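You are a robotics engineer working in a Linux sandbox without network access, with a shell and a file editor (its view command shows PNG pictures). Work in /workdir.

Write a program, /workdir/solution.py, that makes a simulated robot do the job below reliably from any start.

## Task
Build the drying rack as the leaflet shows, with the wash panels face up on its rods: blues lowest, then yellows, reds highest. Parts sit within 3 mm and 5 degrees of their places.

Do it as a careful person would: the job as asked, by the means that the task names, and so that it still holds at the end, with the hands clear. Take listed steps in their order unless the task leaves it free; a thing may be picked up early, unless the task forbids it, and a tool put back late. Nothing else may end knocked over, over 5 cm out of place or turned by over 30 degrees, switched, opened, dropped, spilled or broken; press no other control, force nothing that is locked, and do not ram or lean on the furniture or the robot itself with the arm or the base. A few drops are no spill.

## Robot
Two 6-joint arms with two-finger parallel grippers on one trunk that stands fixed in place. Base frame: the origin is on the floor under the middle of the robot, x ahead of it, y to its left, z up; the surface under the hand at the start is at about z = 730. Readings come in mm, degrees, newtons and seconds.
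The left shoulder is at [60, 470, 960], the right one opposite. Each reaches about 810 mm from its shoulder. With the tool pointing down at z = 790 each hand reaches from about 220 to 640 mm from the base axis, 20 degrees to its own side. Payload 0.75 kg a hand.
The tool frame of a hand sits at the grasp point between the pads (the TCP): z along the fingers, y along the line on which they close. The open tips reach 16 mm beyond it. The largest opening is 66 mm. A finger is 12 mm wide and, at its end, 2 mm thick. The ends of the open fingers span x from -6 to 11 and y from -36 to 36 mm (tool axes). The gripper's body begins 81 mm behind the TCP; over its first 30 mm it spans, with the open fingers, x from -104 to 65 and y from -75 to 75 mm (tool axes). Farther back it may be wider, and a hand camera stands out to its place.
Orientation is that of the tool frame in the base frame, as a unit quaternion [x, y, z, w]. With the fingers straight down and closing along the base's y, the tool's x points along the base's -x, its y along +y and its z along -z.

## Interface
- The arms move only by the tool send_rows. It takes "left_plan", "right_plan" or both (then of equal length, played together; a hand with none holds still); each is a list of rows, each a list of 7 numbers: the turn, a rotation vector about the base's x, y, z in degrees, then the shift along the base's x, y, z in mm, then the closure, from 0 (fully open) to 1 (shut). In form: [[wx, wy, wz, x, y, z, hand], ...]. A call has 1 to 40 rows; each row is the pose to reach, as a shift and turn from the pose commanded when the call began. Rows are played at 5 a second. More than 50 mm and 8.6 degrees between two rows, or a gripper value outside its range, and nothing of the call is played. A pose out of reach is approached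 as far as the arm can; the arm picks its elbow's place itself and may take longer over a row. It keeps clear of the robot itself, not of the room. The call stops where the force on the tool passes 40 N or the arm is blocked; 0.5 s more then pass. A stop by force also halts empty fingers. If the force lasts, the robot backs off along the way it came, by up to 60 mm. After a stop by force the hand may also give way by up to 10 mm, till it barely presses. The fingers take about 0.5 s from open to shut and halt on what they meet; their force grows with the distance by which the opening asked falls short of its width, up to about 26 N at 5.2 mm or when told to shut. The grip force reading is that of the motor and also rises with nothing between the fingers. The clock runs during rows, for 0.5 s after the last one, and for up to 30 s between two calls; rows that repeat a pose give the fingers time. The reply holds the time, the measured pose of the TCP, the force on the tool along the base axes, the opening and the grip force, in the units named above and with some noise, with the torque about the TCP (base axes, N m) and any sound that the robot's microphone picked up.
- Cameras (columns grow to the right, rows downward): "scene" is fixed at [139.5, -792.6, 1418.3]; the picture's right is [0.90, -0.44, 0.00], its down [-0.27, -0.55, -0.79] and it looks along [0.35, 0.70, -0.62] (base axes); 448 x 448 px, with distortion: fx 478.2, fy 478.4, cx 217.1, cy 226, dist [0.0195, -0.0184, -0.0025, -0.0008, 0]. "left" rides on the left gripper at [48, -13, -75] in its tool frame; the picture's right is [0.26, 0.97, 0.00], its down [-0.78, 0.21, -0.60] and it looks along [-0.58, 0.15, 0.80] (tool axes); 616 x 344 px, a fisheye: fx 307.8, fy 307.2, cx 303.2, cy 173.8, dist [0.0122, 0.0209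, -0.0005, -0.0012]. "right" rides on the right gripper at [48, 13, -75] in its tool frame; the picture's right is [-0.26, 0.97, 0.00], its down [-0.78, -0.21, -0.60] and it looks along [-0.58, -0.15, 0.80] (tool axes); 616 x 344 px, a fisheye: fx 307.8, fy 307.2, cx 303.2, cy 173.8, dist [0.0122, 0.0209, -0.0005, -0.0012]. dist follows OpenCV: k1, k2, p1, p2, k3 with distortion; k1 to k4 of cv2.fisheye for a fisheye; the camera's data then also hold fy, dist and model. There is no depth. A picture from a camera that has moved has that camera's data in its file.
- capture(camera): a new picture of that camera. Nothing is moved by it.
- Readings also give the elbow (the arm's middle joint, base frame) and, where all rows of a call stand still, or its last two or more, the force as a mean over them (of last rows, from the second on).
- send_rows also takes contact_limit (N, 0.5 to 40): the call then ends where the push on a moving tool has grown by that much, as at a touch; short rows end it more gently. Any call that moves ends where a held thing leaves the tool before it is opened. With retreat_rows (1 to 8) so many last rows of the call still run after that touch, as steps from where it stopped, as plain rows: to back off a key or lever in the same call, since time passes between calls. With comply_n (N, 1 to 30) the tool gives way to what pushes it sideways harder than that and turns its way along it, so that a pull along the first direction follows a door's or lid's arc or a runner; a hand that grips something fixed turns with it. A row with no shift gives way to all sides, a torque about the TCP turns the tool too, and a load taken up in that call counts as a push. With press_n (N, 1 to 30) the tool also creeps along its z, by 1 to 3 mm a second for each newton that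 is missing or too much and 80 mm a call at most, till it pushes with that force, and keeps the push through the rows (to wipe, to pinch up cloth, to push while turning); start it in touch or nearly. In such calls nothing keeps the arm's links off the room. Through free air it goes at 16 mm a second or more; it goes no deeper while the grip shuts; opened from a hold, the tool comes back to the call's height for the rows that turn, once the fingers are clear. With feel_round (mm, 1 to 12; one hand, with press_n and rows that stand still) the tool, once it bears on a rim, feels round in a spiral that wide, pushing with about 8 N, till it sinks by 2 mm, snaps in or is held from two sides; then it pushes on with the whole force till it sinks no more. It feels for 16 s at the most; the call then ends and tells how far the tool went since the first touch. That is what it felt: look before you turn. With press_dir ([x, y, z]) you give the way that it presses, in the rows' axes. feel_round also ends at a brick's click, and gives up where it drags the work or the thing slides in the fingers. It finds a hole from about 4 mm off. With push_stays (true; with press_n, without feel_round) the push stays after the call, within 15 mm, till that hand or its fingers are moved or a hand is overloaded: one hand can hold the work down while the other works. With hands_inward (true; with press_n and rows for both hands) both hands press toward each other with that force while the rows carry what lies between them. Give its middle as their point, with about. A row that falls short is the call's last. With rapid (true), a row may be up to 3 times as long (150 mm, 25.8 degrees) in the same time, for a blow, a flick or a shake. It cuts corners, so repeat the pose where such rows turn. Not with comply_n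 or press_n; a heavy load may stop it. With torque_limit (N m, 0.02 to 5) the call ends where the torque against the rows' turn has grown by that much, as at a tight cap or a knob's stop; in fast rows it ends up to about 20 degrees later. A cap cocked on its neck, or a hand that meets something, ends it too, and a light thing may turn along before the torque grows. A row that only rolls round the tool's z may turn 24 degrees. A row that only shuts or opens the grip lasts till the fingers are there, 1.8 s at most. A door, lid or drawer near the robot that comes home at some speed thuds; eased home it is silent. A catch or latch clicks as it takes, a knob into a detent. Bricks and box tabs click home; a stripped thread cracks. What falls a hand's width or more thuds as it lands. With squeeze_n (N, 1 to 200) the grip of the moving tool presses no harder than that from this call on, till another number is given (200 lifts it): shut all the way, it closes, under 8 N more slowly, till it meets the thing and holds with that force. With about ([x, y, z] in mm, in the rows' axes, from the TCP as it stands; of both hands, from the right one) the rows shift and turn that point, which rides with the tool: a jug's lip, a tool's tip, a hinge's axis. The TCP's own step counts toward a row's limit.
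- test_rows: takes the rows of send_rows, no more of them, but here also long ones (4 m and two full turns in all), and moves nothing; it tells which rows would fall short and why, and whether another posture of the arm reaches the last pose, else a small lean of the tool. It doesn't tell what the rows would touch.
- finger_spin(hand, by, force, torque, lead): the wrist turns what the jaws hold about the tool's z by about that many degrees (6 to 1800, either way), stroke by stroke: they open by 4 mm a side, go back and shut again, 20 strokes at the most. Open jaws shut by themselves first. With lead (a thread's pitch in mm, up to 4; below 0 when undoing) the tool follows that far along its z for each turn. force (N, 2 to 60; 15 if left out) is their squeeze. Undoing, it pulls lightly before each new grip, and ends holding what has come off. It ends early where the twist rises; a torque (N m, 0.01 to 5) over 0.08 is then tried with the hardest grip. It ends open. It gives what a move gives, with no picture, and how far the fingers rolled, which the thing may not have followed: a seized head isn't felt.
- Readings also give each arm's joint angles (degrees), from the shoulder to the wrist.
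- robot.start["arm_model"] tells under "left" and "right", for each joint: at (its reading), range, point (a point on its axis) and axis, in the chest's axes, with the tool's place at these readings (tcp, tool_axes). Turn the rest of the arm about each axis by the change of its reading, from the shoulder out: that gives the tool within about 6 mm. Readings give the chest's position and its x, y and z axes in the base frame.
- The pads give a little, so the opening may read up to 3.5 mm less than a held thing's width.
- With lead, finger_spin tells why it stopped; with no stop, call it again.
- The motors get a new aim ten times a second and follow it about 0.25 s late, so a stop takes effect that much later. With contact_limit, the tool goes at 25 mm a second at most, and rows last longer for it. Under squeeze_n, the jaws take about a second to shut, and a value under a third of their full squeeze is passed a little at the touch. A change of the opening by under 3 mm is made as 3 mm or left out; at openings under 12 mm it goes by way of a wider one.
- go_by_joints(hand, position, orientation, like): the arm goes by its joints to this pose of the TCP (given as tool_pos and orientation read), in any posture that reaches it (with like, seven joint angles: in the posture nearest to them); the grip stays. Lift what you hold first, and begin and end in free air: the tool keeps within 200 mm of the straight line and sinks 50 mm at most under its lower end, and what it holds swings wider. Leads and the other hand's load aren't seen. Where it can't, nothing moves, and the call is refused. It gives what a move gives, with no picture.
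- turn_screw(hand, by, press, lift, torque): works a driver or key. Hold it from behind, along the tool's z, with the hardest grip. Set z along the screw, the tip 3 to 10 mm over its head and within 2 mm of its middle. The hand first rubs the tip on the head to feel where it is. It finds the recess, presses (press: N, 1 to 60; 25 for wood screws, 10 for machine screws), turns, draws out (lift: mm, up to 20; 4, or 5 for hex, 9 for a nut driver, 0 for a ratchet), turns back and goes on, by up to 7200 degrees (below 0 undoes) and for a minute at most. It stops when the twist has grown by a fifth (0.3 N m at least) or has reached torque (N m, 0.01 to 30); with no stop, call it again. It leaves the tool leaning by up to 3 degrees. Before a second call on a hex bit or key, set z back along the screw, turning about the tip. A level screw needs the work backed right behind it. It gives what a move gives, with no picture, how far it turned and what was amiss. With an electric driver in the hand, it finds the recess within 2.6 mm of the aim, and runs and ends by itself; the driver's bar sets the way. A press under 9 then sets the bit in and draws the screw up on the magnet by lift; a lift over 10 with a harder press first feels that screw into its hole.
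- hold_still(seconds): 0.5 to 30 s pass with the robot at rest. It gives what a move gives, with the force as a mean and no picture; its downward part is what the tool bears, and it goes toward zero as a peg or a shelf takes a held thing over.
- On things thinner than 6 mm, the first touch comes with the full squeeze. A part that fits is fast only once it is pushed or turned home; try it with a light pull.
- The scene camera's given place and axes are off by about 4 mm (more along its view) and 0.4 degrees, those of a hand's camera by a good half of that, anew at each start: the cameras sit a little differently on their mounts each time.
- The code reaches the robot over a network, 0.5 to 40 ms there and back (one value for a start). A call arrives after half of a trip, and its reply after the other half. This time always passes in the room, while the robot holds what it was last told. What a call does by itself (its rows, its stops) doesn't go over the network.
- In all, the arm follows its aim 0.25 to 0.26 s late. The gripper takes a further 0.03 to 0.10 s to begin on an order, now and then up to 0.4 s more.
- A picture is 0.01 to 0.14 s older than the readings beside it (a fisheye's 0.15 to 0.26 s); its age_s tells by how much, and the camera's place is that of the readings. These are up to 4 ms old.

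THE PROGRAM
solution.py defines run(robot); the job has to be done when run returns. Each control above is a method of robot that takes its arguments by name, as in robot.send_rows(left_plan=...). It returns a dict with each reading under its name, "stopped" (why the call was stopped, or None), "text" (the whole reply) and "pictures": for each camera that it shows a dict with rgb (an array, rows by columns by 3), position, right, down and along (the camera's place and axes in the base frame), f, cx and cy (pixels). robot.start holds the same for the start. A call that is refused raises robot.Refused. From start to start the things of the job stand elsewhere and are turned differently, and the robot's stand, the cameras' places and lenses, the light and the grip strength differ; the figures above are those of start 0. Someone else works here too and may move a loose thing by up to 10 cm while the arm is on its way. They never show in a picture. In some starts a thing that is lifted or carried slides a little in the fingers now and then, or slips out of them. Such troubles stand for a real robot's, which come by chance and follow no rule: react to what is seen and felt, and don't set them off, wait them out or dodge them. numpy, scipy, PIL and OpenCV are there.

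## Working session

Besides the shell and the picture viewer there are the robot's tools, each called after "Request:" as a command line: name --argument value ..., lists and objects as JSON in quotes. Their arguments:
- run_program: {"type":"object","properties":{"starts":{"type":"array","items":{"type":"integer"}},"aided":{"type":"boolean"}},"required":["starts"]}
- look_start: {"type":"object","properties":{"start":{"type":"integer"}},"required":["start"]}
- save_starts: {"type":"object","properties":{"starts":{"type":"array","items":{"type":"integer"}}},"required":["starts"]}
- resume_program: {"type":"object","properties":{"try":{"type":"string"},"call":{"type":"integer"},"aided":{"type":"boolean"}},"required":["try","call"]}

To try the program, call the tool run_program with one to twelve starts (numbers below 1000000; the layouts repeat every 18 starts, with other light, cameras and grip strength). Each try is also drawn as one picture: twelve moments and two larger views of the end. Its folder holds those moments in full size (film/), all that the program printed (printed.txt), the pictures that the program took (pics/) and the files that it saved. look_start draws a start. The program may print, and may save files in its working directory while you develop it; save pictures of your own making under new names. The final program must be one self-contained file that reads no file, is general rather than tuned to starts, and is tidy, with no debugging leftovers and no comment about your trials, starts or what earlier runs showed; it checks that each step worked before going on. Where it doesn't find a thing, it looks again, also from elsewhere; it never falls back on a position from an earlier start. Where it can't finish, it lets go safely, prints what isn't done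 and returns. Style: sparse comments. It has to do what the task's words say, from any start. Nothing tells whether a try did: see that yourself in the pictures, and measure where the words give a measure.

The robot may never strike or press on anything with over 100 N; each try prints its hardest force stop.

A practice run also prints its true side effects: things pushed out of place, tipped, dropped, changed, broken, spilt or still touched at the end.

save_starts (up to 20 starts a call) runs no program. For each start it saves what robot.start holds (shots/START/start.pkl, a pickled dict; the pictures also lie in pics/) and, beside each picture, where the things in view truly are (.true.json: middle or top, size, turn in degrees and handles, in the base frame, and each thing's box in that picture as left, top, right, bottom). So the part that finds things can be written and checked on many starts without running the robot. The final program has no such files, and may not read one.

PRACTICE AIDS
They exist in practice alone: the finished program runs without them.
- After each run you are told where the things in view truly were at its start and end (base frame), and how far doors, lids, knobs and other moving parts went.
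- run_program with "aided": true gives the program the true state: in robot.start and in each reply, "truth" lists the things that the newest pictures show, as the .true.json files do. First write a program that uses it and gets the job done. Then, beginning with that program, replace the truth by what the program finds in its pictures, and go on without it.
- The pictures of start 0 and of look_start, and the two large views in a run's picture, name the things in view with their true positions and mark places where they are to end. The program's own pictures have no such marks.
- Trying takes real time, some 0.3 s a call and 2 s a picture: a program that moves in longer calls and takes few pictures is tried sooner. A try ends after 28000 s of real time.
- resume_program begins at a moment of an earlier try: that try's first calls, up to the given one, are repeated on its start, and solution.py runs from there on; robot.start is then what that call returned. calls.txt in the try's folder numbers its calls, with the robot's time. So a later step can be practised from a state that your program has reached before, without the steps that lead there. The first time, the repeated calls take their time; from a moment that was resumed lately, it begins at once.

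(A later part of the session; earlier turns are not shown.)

```bash
cd /workdir && cat s/g_plan.py s/h_table.py
```

```text
# ---------------------------------------------------------------- planning

class Terrain:
    """The height of all that stands on the table, grown by a row of margins."""
    CELL = 2.0
    # Margin beside and above things, and the cost of breaking it. The last is the one for travel.
    MARGINS = np.array([(0, 0, np.inf), (3, 0, 12), (5, 2.5, 3), (10, 5, 1), (20, 18, 0.2)])

    def __init__(self, things):
        height = np.full(((AREA[1] - AREA[0]) / self.CELL).astype(int), TABLE_Z, np.float32)
        boxes = [corners for thing in things for corners in apply(thing.T, thing.shape.corners)]
        for corners in sorted(boxes, key=lambda corners: corners[:, 2].max()):
            cells = np.round(((corners[:, :2] - AREA[0]) / self.CELL - 0.5) * 16).astype(np.int32)
            cv2.fillConvexPoly(height, cv2.convexHull(cells[:, ::-1].copy()), corners[:, 2].max(), shift=4)
        discs = [cv2.getStructuringElement(cv2.MORPH_ELLIPSE, (2 * int(r / self.CELL) + 1,) * 2) for r in self.MARGINS[:, 0]]
        self.maps = np.dstack([cv2.dilate(height, disc) + np.float32(lift) for disc, lift in zip(discs, self.MARGINS[:, 1])])
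        self.maps[..., -1] = np.maximum(self.maps[..., -1], MAT_Z + SIDE_HEIGHT + PEG_HEIGHT + 6)

    def under(self, points):
        cells = np.clip((points[..., :2] - AREA[0]) / self.CELL, 0, np.array(self.maps.shape[:2]) - 1).astype(np.intp)
        return self.maps[cells[..., 0], cells[..., 1]]

    def room(self, T, points):
        """How far the points clear each margin, for each pose."""
        found = [np.zeros((0, len(self.MARGINS)))]
        for start in range(0, len(T), 200):
            at = apply(T[start:start + 200], points)
            found.append((at[..., 2:] - self.under(at)).min(1))
        return np.vstack(found)

    def rested(self, T, shape):
        """The pose in which a part would come to lie, dropped there."""
        points = apply(T, shape.skin)
        centre = apply(T, shape.middle)[0]
        arms = np.c_[np.ones(len(points)), (points - centre)[:, :2]]
        lift, *slope = linprog([1, 0, 0], -arms, points[:, 2] - self.under(points)[:, 0],
                               bounds=[(None, None), (-0.7, 0.7), (-0.7, 0.7)]).x
        turn = rot(np.degrees(np.arctan([slope[1], -slope[0], 0]))) if shape is not ROD else \
            rot(np.cross(T[:3, 0], Z) * np.degrees(np.arctan(slope @ T[:2, 0])))
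        return pose(centre + Z * lift, turn) @ pose(-centre) @ T

    def cost(self, T, points):
        return np.where(self.room(T, points) < 0, self.MARGINS[:, 2], 0).max(1)


class Grasp:
    """A pose of the tool in a part's frame, with the finger tips `bite` past the point of contact."""

    def __init__(self, R, contact, bite, width, opening, cost, seats=True):
        self.pose = pose(contact, R) @ pose(Z * bite - TIP)
        self.width, self.opening, self.cost, self.seats = width, opening, cost, seats
        self.leeway = min(1, (opening - width) / 9)


@functools.cache
def grasps(shape):
    """Across the thickness, with an offset and a tilt; a side also flat, or by its middle tooth to stand it up."""
    # Width, height of the contact, offsets, and openings and bites with their costs.
    width, z, offsets, openings, bites = {
        SIDE: (16, 27, (0, 14, 45), {38: 0, 26: 1.5}, {9: 0}),
        CAP: (16, 11, (0, 20, 40), {38: 0, 26: 1.5}, {7: 0}),
        ROD: (10, 0, (0, 25, 50), {28: 0}, {6.5: 0, 3: 3}),
        PANEL: (52, 1.5, (0, 14, 49), {WIDE: 0, 60: 2}, {6.5: 0, 1.0: 5})}[shape]
    found = [Grasp(rot(Y * tilt) @ DOWN, (x, 0, z), bite, width, opening, (x / 25) ** 2 + openings[opening] + bites[bite])
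             for x, tilt, opening, bite in itertools.product({*offsets, *np.negative(offsets)}, (0, 12, -12, 22, -22, -32, -42),
                                                             openings, bites)]
    if shape is PANEL:
        found += [Grasp(rot(Z * 180) @ DOWN, (0, 0, z), bite, width, WIDE, 1 + bites[bite]) for bite in bites]
    if shape is SIDE:
        found += [Grasp(rot(X * roll) @ rot(Z * 90) @ DOWN, (0, 0, 31.5), 4, 45, 50, 7, seats=False)
                  for roll in (0, 25, -25, 38, -38, 45, -45, 52, -52)]
        found += [Grasp(rot(X * roll) @ rot(Y * tilt) @ DOWN, (x, 0, 18), 3, SIDE_HEIGHT, 50, 2 + abs(x) / 20, seats=False)
                  for roll, tilt, x in grid((90, -90), (0, 20, -20, -33, -45), (0, 17, -17))]
    return [grasp for grasp in found if not inside(apply(inv(grasp.pose), shape.skin), HAND, 6).any()]


def inside(points, boxes, margin):
    return ((points[:, None] > boxes[:, 0] - margin) & (points[:, None] < boxes[:, 1] + margin)).all(2).any(1)


@functools.cache
def symmetries(shape):
    yaws, rolls = (0,) if shape is PANEL else (0, 180), (0, 12, -12, 24, -24) if shape is ROD else (0,)
    return np.array([pose(R=rot(Z * yaw) @ rot(X * roll)) for yaw in yaws for roll in rolls])


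def awkwardness(arm, T, opening, terrain):
    """The cost of these tool poses, and of coming straight down to them."""
    cost = np.maximum(arm.strain(T), arm.strain(raised(T, 30)))
    fine = cost < 20
    cost[fine] += terrain.cost(T[fine], hand_points(opening))
    return np.where(fine, cost, np.inf)


class Plan:
    """The cheapest ways to bring a part to its goal: at once, or by way of berths and the other hand.

    With no goal, any berth will do.
    """

    def __init__(self, arms, shape, goal, berths, terrain):
        self.shape, self.terrain = shape, terrain
        self.holds = list(itertools.product(arms, grasps(shape)))
        self.places, penalties = map(np.array, zip(*([] if goal is None else [(goal, 0)]) + berths))
        self.is_goal = (np.arange(len(penalties)) == 0) & (goal is not None)
        self.own = np.array([grasp.cost + 4 for _, grasp in self.holds])
        costs = self.costs(self.places, terrain).min(1)
        costs[np.ix_(self.is_goal, [not grasp.seats for _, grasp in self.holds])] = np.inf
        self.remaining = np.where(self.is_goal | (goal is None), penalties, np.inf)
        for _ in range(4):
            ways = costs + self.remaining[:, None]
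            self.onward, self.direct = ways.min(0), self.is_goal[ways.argmin(0)]
            self.remaining = np.minimum(self.remaining, (costs + self.own + self.onward).min(1) + penalties)

    def costs(self, poses, terrain):
        """By pose, symmetry and hold."""
        alike = poses[:, None] @ symmetries(self.shape)
        return np.stack([awkwardness(arm, alike @ grasp.pose, grasp.opening, terrain) for arm, grasp in self.holds], -1)

    def pick(self, part, terrain, avoid):
        """The cost of the whole way for this part, and the move to begin with."""
        total = self.costs(part.T[None], terrain)[0] + self.own + self.onward + [avoid.count(hold) * 4 for hold in self.holds]
        s, h = np.unravel_index(total.argmin(), total.shape)
        return total[s, h], Move(part, *self.holds[h], symmetries(self.shape)[s], self.direct[h])

    def put(self, move):
        """The remaining cost for the part in the hand, where it goes next, and whether that is the goal."""
        alike = self.places[:, None] @ symmetries(self.shape)
        total = awkwardness(move.arm, alike @ inv(move.part.local), move.grasp.opening, self.terrain) + self.remaining[:, None]
        total[self.is_goal] += 0 if move.grasp.seats else np.inf
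        p, s = np.unravel_index(total.argmin(), total.shape)
        return total[p, s], alike[p, s], self.is_goal[p]


class Move:
    """One part's way from a grip to a release."""

    def __init__(self, part, arm, grasp, symmetry, direct):
        self.part, self.arm, self.grasp, self.symmetry, self.direct = part, arm, grasp, symmetry, direct
        self.slot = self.origin = self.held = None

# ---------------------------------------------------------------- what is where

PARTS = {PANEL: 6, SIDE: 6, CAP: 2, ROD: 6}
HUES = {'ultramarine': 238, 'phthalo': 196, 'gamboge': 43, 'lemon': 58, 'scarlet': 4, 'rose': 340}
# How a part may rest: its turn, and the height that it rests at.
RESTS = {PANEL: [(UPRIGHT, MAT_Z + STANDS[PANEL][1]), (UPRIGHT, MAT_Z), (UPRIGHT, TABLE_Z)],
         ROD: [(UPRIGHT, MAT_Z + STANDS[ROD][1]), (UPRIGHT, MAT_Z), (UPRIGHT, TABLE_Z)],
         SIDE: [(UPRIGHT, MAT_Z), (UPRIGHT, TABLE_Z), (LYING, TABLE_Z), (LYING, MAT_Z)],
         CAP: [(UPRIGHT, MAT_Z), (UPRIGHT, TABLE_Z)]}


class Table:
    """The things on the table, as the hand cameras have shown them."""

    def __init__(self, arms):
        self.arms, self.things, self.fixtures, self.stands = arms, [], [Thing(BODY, pose())], []
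        self.mat = self.base = None
        self.pictures = 0

    def picture(self, arm):
        self.pictures += 1
        return View(arm, arm.robot.capture(camera=arm.name)['pictures'][arm.name], self.pictures)

    def parts(self, shape):
        return [thing for thing in self.things if thing.shape is shape]

    def area(self):
        """The mat and the table around it, whose near edge is close to the mat's."""
        corners = apply(self.mat.T, MAT.corners[0])[:, :2]
        return np.array([corners.min(0) - [45, 220], corners.max(0) + [190, 220]])

    def terrain(self, without=None):
        return Terrain([thing for thing in self.things + self.fixtures
                        if thing is not without and thing.holder not in self.arms])

    def calibrate(self, views):
        """Finds the base and the mat, and with them the errors of both arms."""
        for _, T in proposals(BASE, UPRIGHT, MAT_Z, views, 3):
            for arm in self.arms:
                arm.error, arm.offset = np.zeros(15), np.zeros(15)
            base = Thing(BASE, T, (30, 30, 0.05, 0.05, 0.05, 10))
            adjust(self.arms + [base], views, [base], [], (45, 35, 25, 18, 12, 8))
            mat = Thing(MAT, proposals(MAT, UPRIGHT, TABLE_Z, views, 1)[0][1], (30, 30, 0.01, 0.001, 0.001, 5))
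            adjust(self.arms + [base, mat], views, [base, mat], [base], (20, 15, 12, 8, 8, 5, 4, 3, 3, 2, 2))
            shares = [support(thing, views, [base])[0].mean() for thing in (base, mat)]
            log('calibrate', 100 * np.array(shares))  # dev
            if min(shares) > 0.55:
                self.mat, self.base, self.things = mat, base, [mat, base]
                return True
        return False

    def find_leaflet(self, views):
        """It leans behind the mat, on the plane where the print of all views comes to match."""
        def ink(foot, half):
            ys = np.arange(-half, half, 3.0)
            lines = overlay(views, foot @ pose(R=rot(Y * (LEAFLET_LEAN - 90))), np.arange(0, 150, 3.0), ys, self.things)[0]
            amount = np.convolve((np.abs(lines) ** 2).mean(0), np.ones(LEAFLET_WIDTH // 3), 'same')
            return amount.max(), foot @ pose(Y * ys[amount.argmax()])

        foot = ink(self.mat.T @ pose(X * (MAT.high[0] + 60)), 700)[1]
        for shift, turn in ((15, 0), (0, 4), (5, 0), (0, 1.5)):
            tries = [ink(foot @ pose(X * k * shift, rot(Z * k * turn)), 270) for k in range(-3, 4)]
            foot = max(tries, key=lambda entry: entry[0])[1]
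        self.fixtures.append(Thing(LEAFLET, foot))

    def align(self, view):
        """Lays a new view onto the known things, and follows the base, which slides easily."""
        self.base.doubt, self.base.offset = (2, 2, 0.05, 0.02, 0.02, 1), np.zeros(6)
        adjust([view, self.base], [view], [thing for thing in self.things if thing.holder not in self.arms],
               self.things, (7, 5, 4, 3, 2, 2))
        view.arm.slack = view.slack

    def rack(self):
        return [self.base] + [thing for thing in self.things if thing.holder is self.base and thing.shape in (SIDE, CAP)]

    def align_to_rack(self, views, without):
        for view in views:
            view.offset = np.zeros(6)
        adjust(views, views, [thing for thing in self.rack() if thing is not without], self.things, (3, 2, 2))

    def find_base(self, views):
        before = self.base.local
        for T in [before] + [T for _, T in proposals(BASE, UPRIGHT, MAT_Z, views, 4, self.area())]:
            self.base.local, self.base.doubt, self.base.offset = T, (10, 10, 0.05, 0.02, 0.02, 5), np.zeros(6)
            adjust([self.base], views, self.rack(), self.things, (16, 11, 8, 5, 4, 3, 2, 2))
            if borne_out(self.rack(), views, self.things):
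                return True
        self.base.local = before
        return False

    def on_rack(self, part):
        return inside(apply(inv(self.base.T) @ part.T, part.shape.skin), BASE.body + [[0, 0, 0], [0, 0, 300]], 3).any()

    def lift_out(self, part):
        """Corrects a fit that has sunk into the mat or the table."""
        sunk = -Terrain([self.mat]).room(part.T[None], part.shape.skin)[0, 0]
        part.set(raised(part.T, max(0, sunk)))

    def pinned(self, part):
        """Whether something lies on the part."""
        swept = np.vstack([apply(raised(part.T, dz), part.shape.skin) for dz in range(2, 20, 2)])
        return any(other.middle[2] > part.middle[2] + 2 and inside(apply(inv(other.T), swept), other.shape.body, -0.3).any()
                   for other in self.things[2:])

    def rests(self, shape, area):
        """How a part may lie there after a fall: on any face, on anything broad enough."""
        heights = self.terrain().under(grid(*(span(*ends, 3) for ends in area.T)))[:, 0]
        floors, counts = np.unique(np.round(heights[heights < MAT_Z + 150] / 3) * 3, return_counts=True)
        turns = (UPRIGHT, LYING) if shape is SIDE else (UPRIGHT,)
        return RESTS[shape] + [(R, floor) for floor in floors[(counts > 50) & (floors > MAT_Z + 3)] for R in turns]

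    def refine(self, views):
        for thing in self.things:
            thing.offset = np.zeros(6)
        adjust(self.arms + self.things + views, views, self.things, self.things, (4, 3, 2, 2))

    def name_panels(self, views):
        panels = [panel for panel in self.parts(PANEL) if panel.colour is None]
        names = [name for name in HUES if name not in [panel.colour for panel in self.parts(PANEL)]]
        hues = np.array([paint_hue(panel, views, self.things) for panel in panels])
        misfit = wrapped(hues[:, None] - np.array([HUES[name] for name in names])) ** 2
        for i, j in zip(*linear_sum_assignment(misfit)):
            panels[i].colour = names[j]
            log('panel', names[j], hues[i], panels[i].middle)  # dev

    def note_stands(self):
        for shape, (stand, height) in STANDS.items():
            for part in self.parts(shape):
                if abs(part.T[2, 3] - ROD_RADIUS * (shape is ROD) - MAT_Z - height) < 2:
                    self.fixtures.append(Thing(stand, part.T))
                    self.stands.append((shape, part.T))

    def overlaps(self, thing):
        points = apply(thing.T, thing.shape.skin)
        if points[:, 2].min() < TABLE_Z - 4 or inside(apply(inv(self.mat.T), points), MAT.body, -4).any():
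            return True
        return any(inside(apply(inv(other.T), points), other.shape.body, -1).mean() > 0.06
                   or norm(other.middle - thing.middle) < 8 for other in self.things[1:])

    def find(self, shape, views, area, rests, leaning):
        """Adds the missing parts of a shape that the views show; returns the likely places of others."""
        wanted, found, terrain = PARTS[shape] - len(self.parts(shape)), [], self.terrain() if leaning else None
        for R, floor in rests if wanted else []:
            for score, T in proposals(shape, R, floor, views, wanted + 2, area, 2.0, self.things[1:]):
                thing = Thing(shape, T)
                thing.since = views[0].number
                if not self.overlaps(thing):
                    shares = self.fit_found(thing, views, terrain)
                    found.append((shares.mean() + score * (1.5 if shape is ROD else 0.3), thing, shares, score))
        doubtful = []
        for _, thing, shares, score in sorted(found, key=lambda entry: -entry[0]):
            if len(self.parts(shape)) < PARTS[shape] and not self.overlaps(thing):
                log('  found', shape.name, 100 * shares, 100 * score, thing.middle, rotvec(thing.T[:3, :3]), certain(shape, shares, score))  # dev
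                if certain(shape, shares, score):
                    self.things.append(thing)
                else:
                    doubtful.append(thing.middle)
        return doubtful if len(self.parts(shape)) < PARTS[shape] else []

    def fit_found(self, thing, views, terrain):
        """Fits a part level, and with a terrain also leaning."""
        starts = [thing.T, thing.T @ pose(R=rot(Z * 180))] if thing.shape is PANEL else [thing.T]
        shares = fit(thing, sorted(starts, key=lambda T: -T[0, 0]), LEVEL, views, self.things)
        if terrain and 0.25 < shares.mean() < 0.72:
            level = thing.local
            starts = [terrain.rested(level, thing.shape)] + tilts(level, thing.shape)
            tilted = fit(thing, starts, FREE, views, self.things, (11, 8, 6, 4, 3, 2, 2))
            if tilted.mean() > shares.mean() + 0.1:
                return tilted
            thing.local, thing.doubt = level, LEVEL
        return shares

    def find_all(self, views, area):
        """The plain cases first, so that they no longer hide the hard ones."""
        for shape in PARTS:
            self.find(shape, views, area, RESTS[shape][:1], False)
        return [place for shape in PARTS for place in self.find(shape, views, area, RESTS[shape], True)[:2]]

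    def berths(self, shape, terrain, on_base, R=UPRIGHT):
        """Free places to put a part down between two grips, turned by R, each with a penalty."""
        yaws = range(-60, 61, 15) if shape is PANEL else range(0, 180, 15) if R is UPRIGHT else range(0, 360, 30)
        spots = grid(span(-140, 140, 10), span(-400, 400, 12), yaws)
        spots = spots[np.argsort(np.abs(spots[:, 1] + self.mat.T[1, 3]) + np.random.default_rng(0).uniform(0, 330, len(spots)))]
        corners = shape.boxes.reshape(-1, 3) @ R.T
        low, high = corners.min(0), corners.max(0)
        sole = grid(span(low[0], high[0], 8), span(low[1], high[1], 8), [0]) @ R
        poses = np.tile(np.eye(4), (len(spots), 1, 1))
        poses[:, :3, :3], poses[:, :2, 3] = rot(spots[:, 2:] * Z) @ R, spots[:, :2]
        poses = raised(self.mat.T @ poses, MAT_HEIGHT + (ROD_RADIUS if shape is ROD else -low[2]))
        found = []
        for T in np.array_split(poses, 20):
            ground = terrain.under(apply(T, sole))
            floor = ground[..., 0].max(1)
            tight, snug = (ground[..., 2:4].max(1) > floor[:, None] + Terrain.MARGINS[2:4, 1] + 1).T
            free = (np.abs(floor - MAT_Z) < 1) | (np.abs(floor - MAT_Z - BASE_HEIGHT) < 1) & (shape is SIDE and on_base)
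            free &= (ground[..., 0].min(1) > floor - 1) & ~tight
            found += zip(raised(T, (floor - MAT_Z)[:, None])[free], 3 * (shape in STANDS) + 3 * snug[free])
        vacant = [T for kind, T in self.stands if kind is shape and terrain.under(apply(T, sole))[:, 0].max() < T[2, 3] + 2]
        return found[:300] + found[300::40] + [(T, 0) for T in vacant]

    def perches(self, height, terrain):
        """Free places on the rack's rods where a panel can wait for the other hand, each with a penalty."""
        found = []
        for x, y, yaw in grid((0, -12), span(-48, 48, 12), span(-40, 40, 10)):
            local = pose((x, y, height), rot(Z * yaw))
            T = self.base.T @ local
            if (np.abs(apply(local, PANEL.skin)[:, 1]).max() < STACK_Y - 14
                    and terrain.under(apply(T, PANEL.skin))[:, 2].max() < T[2, 3] + 4.5):
                found.append((T, abs(x) / 12 + abs(yaw) / 20))
        return found


def borne_out(things, views, others):
    """Whether the views show these things where they are thought to be; None if they show too little of them."""
    hits, counts = np.sum([(shares * counts, counts) for shares, counts in (support(t, views, others) for t in things)], 0)
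    if counts.sum() < 25:
        return None
    return bool((hits > 0.38 * counts)[counts > 12].all() and hits.sum() > 0.5 * counts.sum())


def certain(shape, shares, score):
    """Whether edges and colours leave no doubt that a thing is there."""
    return shares.min() > 0.53 and shares.mean() > (0.6 if shape is PANEL else 0.66) and score > (0.72 if shape is ROD else 0.25)
```

```bash
cd /workdir && cat s/a_geo.py s/c_shapes.py s/f_arm.py
```

```text
"""Builds the drying rack: looks the table over, then moves one part at a time and checks it."""
import functools
import itertools

import cv2
import numpy as np
from scipy import fft
from scipy.linalg import block_diag
from scipy.optimize import linear_sum_assignment, linprog
from scipy.spatial.transform import Rotation

X, Y, Z = np.eye(3)
DOWN = np.diag([-1.0, 1.0, -1.0])
TABLE_Z = 730.0
norm = np.linalg.norm


# ---------------------------------------------------------------- geometry (mm, degrees)

def rot(vec):
    return Rotation.from_rotvec(vec, degrees=True).as_matrix()


def rotvec(R):
    return Rotation.from_matrix(R).as_rotvec(degrees=True)


def pose(p=(0, 0, 0), R=np.eye(3)):
    T = np.eye(4)
    T[:3, :3], T[:3, 3] = R, p
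    return T


def inv(T):
    return pose(-T[:3, :3].T @ T[:3, 3], T[:3, :3].T)


def apply(T, P):
    return np.asarray(P, float) @ np.swapaxes(T[..., :3, :3], -1, -2) + T[..., None, :3, 3]


def unit(v):
    return v / np.maximum(norm(v, axis=-1, keepdims=True), 1e-9)


def angle(a, b):
    return np.degrees(np.arccos(np.clip((unit(a) * unit(b)).sum(-1), -1, 1)))


def shifted(T, d):
    T = T.copy()
    T[..., :3, 3] += d
    return T


def nudged(T, d):
    """T shifted by d[:3] and turned about its own origin by d[3:], in the outer axes."""
    return pose(T[:3, 3] + d[:3], rot(d[3:]) @ T[:3, :3])


def raised(T, height):
    return shifted(T, Z * height)


def gap(A, B):
    """The nudge that takes B to A."""
    return np.r_[A[:3, 3] - B[:3, 3], rotvec(A[:3, :3] @ B[:3, :3].T)]


def grid(*axes):
    return np.stack(np.meshgrid(*axes, indexing='ij'), -1).reshape(-1, len(axes)).astype(float)


def span(low, high, step):
    return np.linspace(low, high, int(np.ceil(abs(high - low) / step)) + 1)


def wrapped(degrees):
    return (degrees + 180) % 360 - 180


def hand_pose(p, yaw=0, tilt=0, lean=0):
    return pose(p, rot(Z * yaw) @ rot(X * lean) @ rot(-Y * tilt) @ DOWN)


# ---------------------------------------------------------------- shapes: long along x, origin at the bottom (a rod: on its axis)

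class Shape:
    """Boxes for hiding and collisions; edge samples (point, tangent, two face normals) for the pictures."""

    def __init__(self, name, boxes, edges=(), rounds=(), pegs=(), step=4.0, tone=0, slop=0.0, contrast=1.0):
        self.name, self.tone, self.slop, self.contrast = name, tone, slop, np.array(contrast)
        self.rounds = list(rounds) + list(pegs)
        self.body = np.array(boxes, float)
        self.boxes = np.array(list(boxes) + [(p - [r, r, 0], q + [r, r, 1.5]) for p, q, r in pegs], float)
        self.low, self.high = self.body[:, 0].min(0), self.body[:, 1].max(0)
        self.middle, self.radius = (self.low + self.high) / 2, norm(self.high - self.low) / 2 + 6
        self.step = step
        self.samples = np.array([(point, unit(q - p), n1, n2) for p, q, n1, n2 in edges
                                 for point in along(p, q, step)]).reshape(-1, 4, 3)
        point, tangent, n1, n2 = self.samples.transpose(1, 0, 2)
        self.top = np.stack([point, tangent, n1 + n2 - Z])[:, point[:, 2] > self.high[2] - 0.01]
        self.corners = np.array([grid(*box.T) for box in self.boxes])

    def skin(self):
        return np.vstack([box_points(*box, 9) for box in self.boxes])

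    def outline(self, eye):
        """Points, tangents and outward directions (zero at creases) of the edges that face the eye."""
        point, tangent, n1, n2 = self.samples.transpose(1, 0, 2)
        front1, front2 = ((eye - point) * n1).sum(1) > 0, ((eye - point) * n2).sum(1) > 0
        found = [np.stack([point, tangent, (n1 + n2) * (front1 != front2)[:, None]], 1)[front1 | front2]]
        for p, q, r in self.rounds:
            axis = unit(q - p)
            view = eye - p - axis * ((eye - p) @ axis)
            sine = min(r / (norm(view) + 1e-6), 0.99)
            points = along(p, q, self.step)
            for side in (-1, 1):
                out = unit(view) * sine + side * np.cross(axis, unit(view)) * np.sqrt(1 - sine ** 2)
                found.append(np.stack(np.broadcast_arrays(points + r * out, axis, out), 1))
        return np.vstack(found).transpose(1, 0, 2)


def along(p, q, step):
    n = max(1, round(norm(q - p) / step))
    return p + (q - p) * ((np.arange(n) + 0.8) / (n + 0.6))[:, None]


def box_points(low, high, step):
    points = grid(*[span(a, b, step) for a, b in zip(low, high)])
    return points[((points == low) | (points == high)).any(1)]


def prism_edges(profile, half):
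    """Edges of an anticlockwise x-z profile drawn out along y."""
    corners = np.insert(np.array(profile, float), 1, 0, axis=1)
    ends = np.roll(corners, -1, 0)
    normals = unit(np.cross(Y, ends - corners))
    edges = [(p + side * half * Y, q + side * half * Y, n, side * Y)
             for p, q, n in zip(corners, ends, normals) for side in (-1, 1)]
    return edges + [(p - half * Y, p + half * Y, n, m) for p, n, m in zip(corners, normals, np.roll(normals, 1, 0))]


def ring_edges(centre, axis, radius, count):
    spoke = unit(np.cross(axis, Y))
    corners = [centre + radius * rot(axis * a) @ spoke for a in np.linspace(0, 360, count + 1)]
    return [(p, q, axis, unit(p + q - 2 * centre)) for p, q in zip(corners, corners[1:])]


def block(name, x, y, z, feet=0, marks=(), **more):
    edges = prism_edges([(-x, feet), (x, feet), (x, z), (-x, z)], y)
    return Shape(name, [((-x, -y, 0), (x, y, z))], edges + list(marks), **more)


def peg(x, y, z):
    return np.array([x, y, z]), np.array([x, y, z + PEG_HEIGHT - 1.5]), 4.0


def side_shape():
    top, floor, inner, outer = SIDE_HEIGHT, SIDE_HEIGHT - NOTCH_DEPTH, NOTCH_X - 5.5, NOTCH_X + 5.5
    right = [(65, 0), (65, top), (outer, top), (outer, floor), (inner, floor), (inner, top)]
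    boxes = [((-65, -8, 0), (65, 8, floor))]
    boxes += [((a, -8, floor - 1), (b, 8, top)) for a, b in ((-65, -outer), (-inner, inner), (outer, 65))]
    return Shape('side', boxes, prism_edges(right + [(-x, z) for x, z in right[::-1]], 8),
                 pegs=[peg(x, 0, top) for x in (-PEG_X, PEG_X)])


def rod_shape():
    ends = [X * x for x in (-106, 106)]
    rims = ring_edges(ends[0], -X, 4.7, 24) + ring_edges(ends[1], X, 4.7, 24)
    return Shape('rod', [((-106, -4.3, -4.3), (106, 4.3, 4.3))], rims, rounds=[(*ends, 4.4)], slop=0.9, contrast=(0.75, 0.62))


def panel_shape():
    paint = np.insert([(-54.5, -22.4), (45.5, -22.4), (45.5, 22.4), (-54.5, 22.4)], 2, PANEL_HEIGHT, axis=1)
    return block('panel', 58, 26, PANEL_HEIGHT, marks=[(p, q, Z, Z) for p, q in zip(paint, np.roll(paint, -1, 0))])


def toward_margin(points):
    """For points on the edges of a panel's face: the way to its white margin."""
    on_rim = (np.abs(points[:, :2]) > PANEL.high[:2] - 0.1).any(1)
    return points * [1, 1, 0] * (np.where(on_rim, -1, 1) * (points[:, 2] > PANEL_HEIGHT - 0.1))[:, None]


MAT_HEIGHT, BASE_HEIGHT, SIDE_HEIGHT, CAP_HEIGHT, PANEL_HEIGHT, PEG_HEIGHT = 12.0, 17.5, 36.0, 18.0, 3.0, 10.0
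PEG_X, NOTCH_X, NOTCH_DEPTH, ROD_RADIUS, STACK_Y, PANEL_Y = 52.0, 28.0, 11.0, 5.0, 90.0, 36.0
MAT_Z = TABLE_Z + MAT_HEIGHT
MAT = block('mat', 164, 429, MAT_HEIGHT, step=10, tone=-1)
BASE = block('base', 70, 110, BASE_HEIGHT, feet=2, step=5, tone=1,
             pegs=[peg(x, y, BASE_HEIGHT) for x in (-PEG_X, PEG_X) for y in (-STACK_Y, STACK_Y)])
SIDE, ROD, PANEL, CAP = side_shape(), rod_shape(), panel_shape(), block('cap', 65, 8, CAP_HEIGHT)
LEAFLET_WIDTH, LEAFLET_LEAN = 420, 22.0
LEAFLET = Shape('leaflet', [((np.tan(np.radians(LEAFLET_LEAN)) * z - 12, -LEAFLET_WIDTH / 2 - 15, 0), (240, LEAFLET_WIDTH / 2 + 15, z))
                            for z in range(20, 300, 20)])
BODY = Shape('body', [((0, -700, 0), (183, 700, 841))])
# What rods and panels first lie on, and how high it holds them.
STANDS = {ROD: (Shape('cradles', [((x - 7, -11, -11), (x + 7, 11, 0)) for x in (-80, 80)]), 6.5),
          PANEL: (Shape('bars', [((x - 5, -28, -10), (x + 5, 28, 0)) for x in (-38, 38)]), 10.0)}

# Cross-sections of a finger: z, x from, x to, and y from, y to beyond half the opening.
FINGER = np.array([(16.5, -2.5, 8.5, 0, 2), (-30, -19, 19, 3, 22.5), (-45, -25, 24, 4, 27.5),
                   (-58, -29, 30, 4.5, 30.5), (-76, -29, 29, 4.5, 32)])


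def finger_points(opening, step, grow=0.0):
    """Points round each cross-section: finger, section, point, xyz."""
    z = span(FINGER[0, 0], FINGER[-1, 0], step)
    x0, x1, y0, y1 = [np.interp(-z, -FINGER[:, 0], FINGER[:, k])[:, None] + grow * (-1) ** k for k in range(1, 5)]
    u, v = np.array([p for p in grid(span(0, 1, 0.2), span(0, 1, 0.34)) if 0 in p or 1 in p]).T
    points = np.stack(np.broadcast_arrays(x0 + u * (x1 - x0), opening / 2 + y0 + v * (y1 - y0), z[:, None] + grow), -1)
    return np.stack([points, points * [1, -1, 1]])


@functools.lru_cache(None)
def hand_points(opening):
    fingers = finger_points(opening, 8).reshape(-1, 3)
    fingers = fingers[np.unique(np.round(fingers / [7, 5, 1]), axis=0, return_index=True)[1]]
    tips = grid([-2.5, 3, 8.5], np.outer([-1, 1], [opening / 2, opening / 2 + 2]).ravel(), [TIP[2]])
    return np.vstack([tips, fingers, HAND_SKIN])


TIP, PADS, LENS, SIGHT = np.array([(3, 0, 16.5), (3, 0, 11.5), (48, -13, -75), (-0.58, 0, 0.81)])
HAND = np.array([((-30, -76, -110), (30, 76, -72)), ((40, -25, -93), (66, 25, -69)),
                 ((-112, -22, -150), (-40, 22, -89)), ((-45, -45, -230), (45, 45, -110))], float)
HAND_SKIN = np.vstack([box_points(*box, step) for box, step in zip(HAND, (15, 13, 20, 30))])
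# ---------------------------------------------------------------- the arms

WIDE = 66.0
LAG = np.array([0.25, 0.55, 0.45, 0.15, 0.2, 0.15])
SWING = np.array([1.0, 2.5, 2.0, 1.2, 1.2, 1.2])


class Halted(Exception):
    """A move was stopped before its end."""

    def __init__(self, arm, reason):
        super().__init__(reason)
        self.arm = arm


class Arm:
    """One arm. All poses are true ones: the readings as corrected by the pictures."""

    def __init__(self, robot, name, side):
        self.robot, self.name, self.side = robot, name, side
        self.chain = Chain(robot.start['arm_model'][name], robot.start['chest position'])
        # Errors of the six joints, of the shoulder's place and of the camera's mount.
        self.error, self.offset = np.zeros(15), np.zeros(15)
        self.doubt = np.repeat([1, 2.5, 4, 2, 0.25], [3, 3, 2, 4, 3])
        self.slack, self.blur, self.asked = np.zeros(6), 3.0, WIDE
        self.load = None
        self.note(robot.start)
        self.restart()

    def note(self, reply):
        R = Rotation.from_quat(reply[self.name + '_orientation']).as_matrix()
        self.q = self.chain.solve(pose(reply[self.name + '_tool_pos'], R))
        self.opening = reply[self.name + '_opening']

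    def nudge(self, d):
        self.error = self.error + d

    def calibrated(self, q):
        return shifted(self.chain.forward(q + self.error[:6]), self.error[6:9])

    def mount_error(self):
        return pose(self.error[9:12], rot(self.error[12:]))

    def pose_at(self, q):
        return nudged(self.calibrated(q), self.slack)

    @property
    def T(self):
        return self.pose_at(self.q)

    @property
    def meant(self):
        return self.pose_at(self.goal)

    def joints(self, T):
        T = shifted(T, -self.slack[:3] - self.error[6:9])
        T[..., :3, :3] = rot(-self.slack[3:]) @ T[..., :3, :3]
        return self.chain.solve(T) - self.error[:6]

    def strain(self, T):
        """The cost of holding the tool at these poses; infinite out of reach."""
        q, stretch = self.joints(T), norm(self.chain.wrist(shifted(T, -self.error[6:9])), axis=-1)
        room = np.minimum(q - self.chain.range[:, 0], self.chain.range[:, 1] - q).min(-1)
        fine = (room > 3) & (stretch < self.chain.reach - 8) & (stretch > 230) & (q[..., 4] > 12)
        cost = (np.maximum(stretch - 540, 0) / 32) ** 2 + (angle(T[..., :3, 2], -Z) / 25) ** 2
        cost += (q[..., 3] / 90) ** 2 + (np.maximum(30 - q[..., 4], 0) / 14) ** 2 + np.abs(q[..., 5] / 130) ** 3
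        return np.where(fine, cost, np.inf)

    def within_reach(self, T):
        wrist = self.chain.wrist(shifted(T, -self.error[6:9]))
        spare = np.sqrt((self.chain.reach - 10) ** 2 - wrist[2] ** 2) - norm(wrist[:2])
        return shifted(T, unit(wrist * [1, 1, 0]) * min(spare, 0))

    def line(self, A, B, step):
        d = gap(B, A)
        count = int(max(norm(d[:3]), 5 * norm(d[3:])) / step) + 1
        return [self.joints(nudged(A, d * (k + 1) / count)) for k in range(count)]

    def arc(self, a, b, step):
        coarse = [self.chain.forward(q) for q in np.linspace(a, b, 7)]
        d = np.array([gap(A, B) for A, B in zip(coarse, coarse[1:])])
        length = 6 * max(norm(d[:, :3], axis=1).max(), 5 * norm(d[:, 3:], axis=1).max())
        return list(np.linspace(a, b, int(max(length, 4 * np.abs(b - a).max()) / step) + 2)[1:])

    def play(self, path):
        """Goes through the joint targets, leading each joint by its friction."""
        aims, origin = [], self.aim
        for q in path:
            self.way = np.where(np.abs(q - self.goal) > 0.01, np.sign(q - self.goal), self.way)
            last, self.goal, self.aim = self.aim, q, self.chain.forward(q + LAG * self.way)
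            step = gap(self.aim, last)
            count = int(max(norm(step[:3]) / 48, norm(step[3:]) / 8.3)) + 1
            aims += [nudged(last, step * (k + 1) / count) for k in range(count)]
        for start in range(0, len(aims), 40):
            rows = [[*np.roll(gap(aim, origin), 3).tolist(), 1 - self.asked / WIDE] for aim in aims[start:start + 40]]
            reply = self.robot.send_rows(**{self.name + '_plan': rows})
            self.note(reply)
            origin = aims[start + len(rows) - 1]
            if reply['stopped']:
                self.restart()
                raise Halted(self, reply['stopped'])

    def restart(self):
        """Takes the command to be where the arm is."""
        self.goal, self.aim, self.way = self.q, self.chain.forward(self.q), np.zeros(6)

    def learn(self, share=1.0):
        """After a move through free air: leads the next ones by what this one missed, and returns that."""
        miss = gap(self.meant, self.T)
        self.aim = nudged(self.aim, -share * miss)
        if norm(miss) > 25:
            self.restart()
        return miss

    def slide(self, T, step):
        self.play(self.line(self.meant, T, step) + [self.joints(T)])

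    def settle(self, T, tolerance):
        """Comes down to a pose with every joint sliding, again and again until they happen to stick close to it."""
        q = self.joints(T)
        travel = self.joints(raised(T, -15)) - q
        start = q - np.where(travel < -0.01, -1, 1) * np.maximum(np.abs(travel), SWING)
        start -= travel * max(0, 1 - (self.pose_at(start) - T)[2, 3] / 15)
        held_up = 0
        for attempt in range(10):
            self.play(self.arc(self.goal, start, 15) + list(np.linspace(start, q, 7)) + [q] * 2)
            miss = self.learn(1 / min(attempt + 1, 3))
            log('  settle', miss)  # dev
            held_up = held_up + 1 if miss[2] < -2.5 or norm(miss) > 10 else 0
            if norm(miss * [1, 1, 0.25, 0.5, 0.5, 1]) < tolerance * (1 + attempt / 8) or held_up == 3:
                break

    def grip(self, opening, rows):
        self.asked = float(np.clip(opening, 0, WIDE))
        self.play([self.goal] * rows)
```

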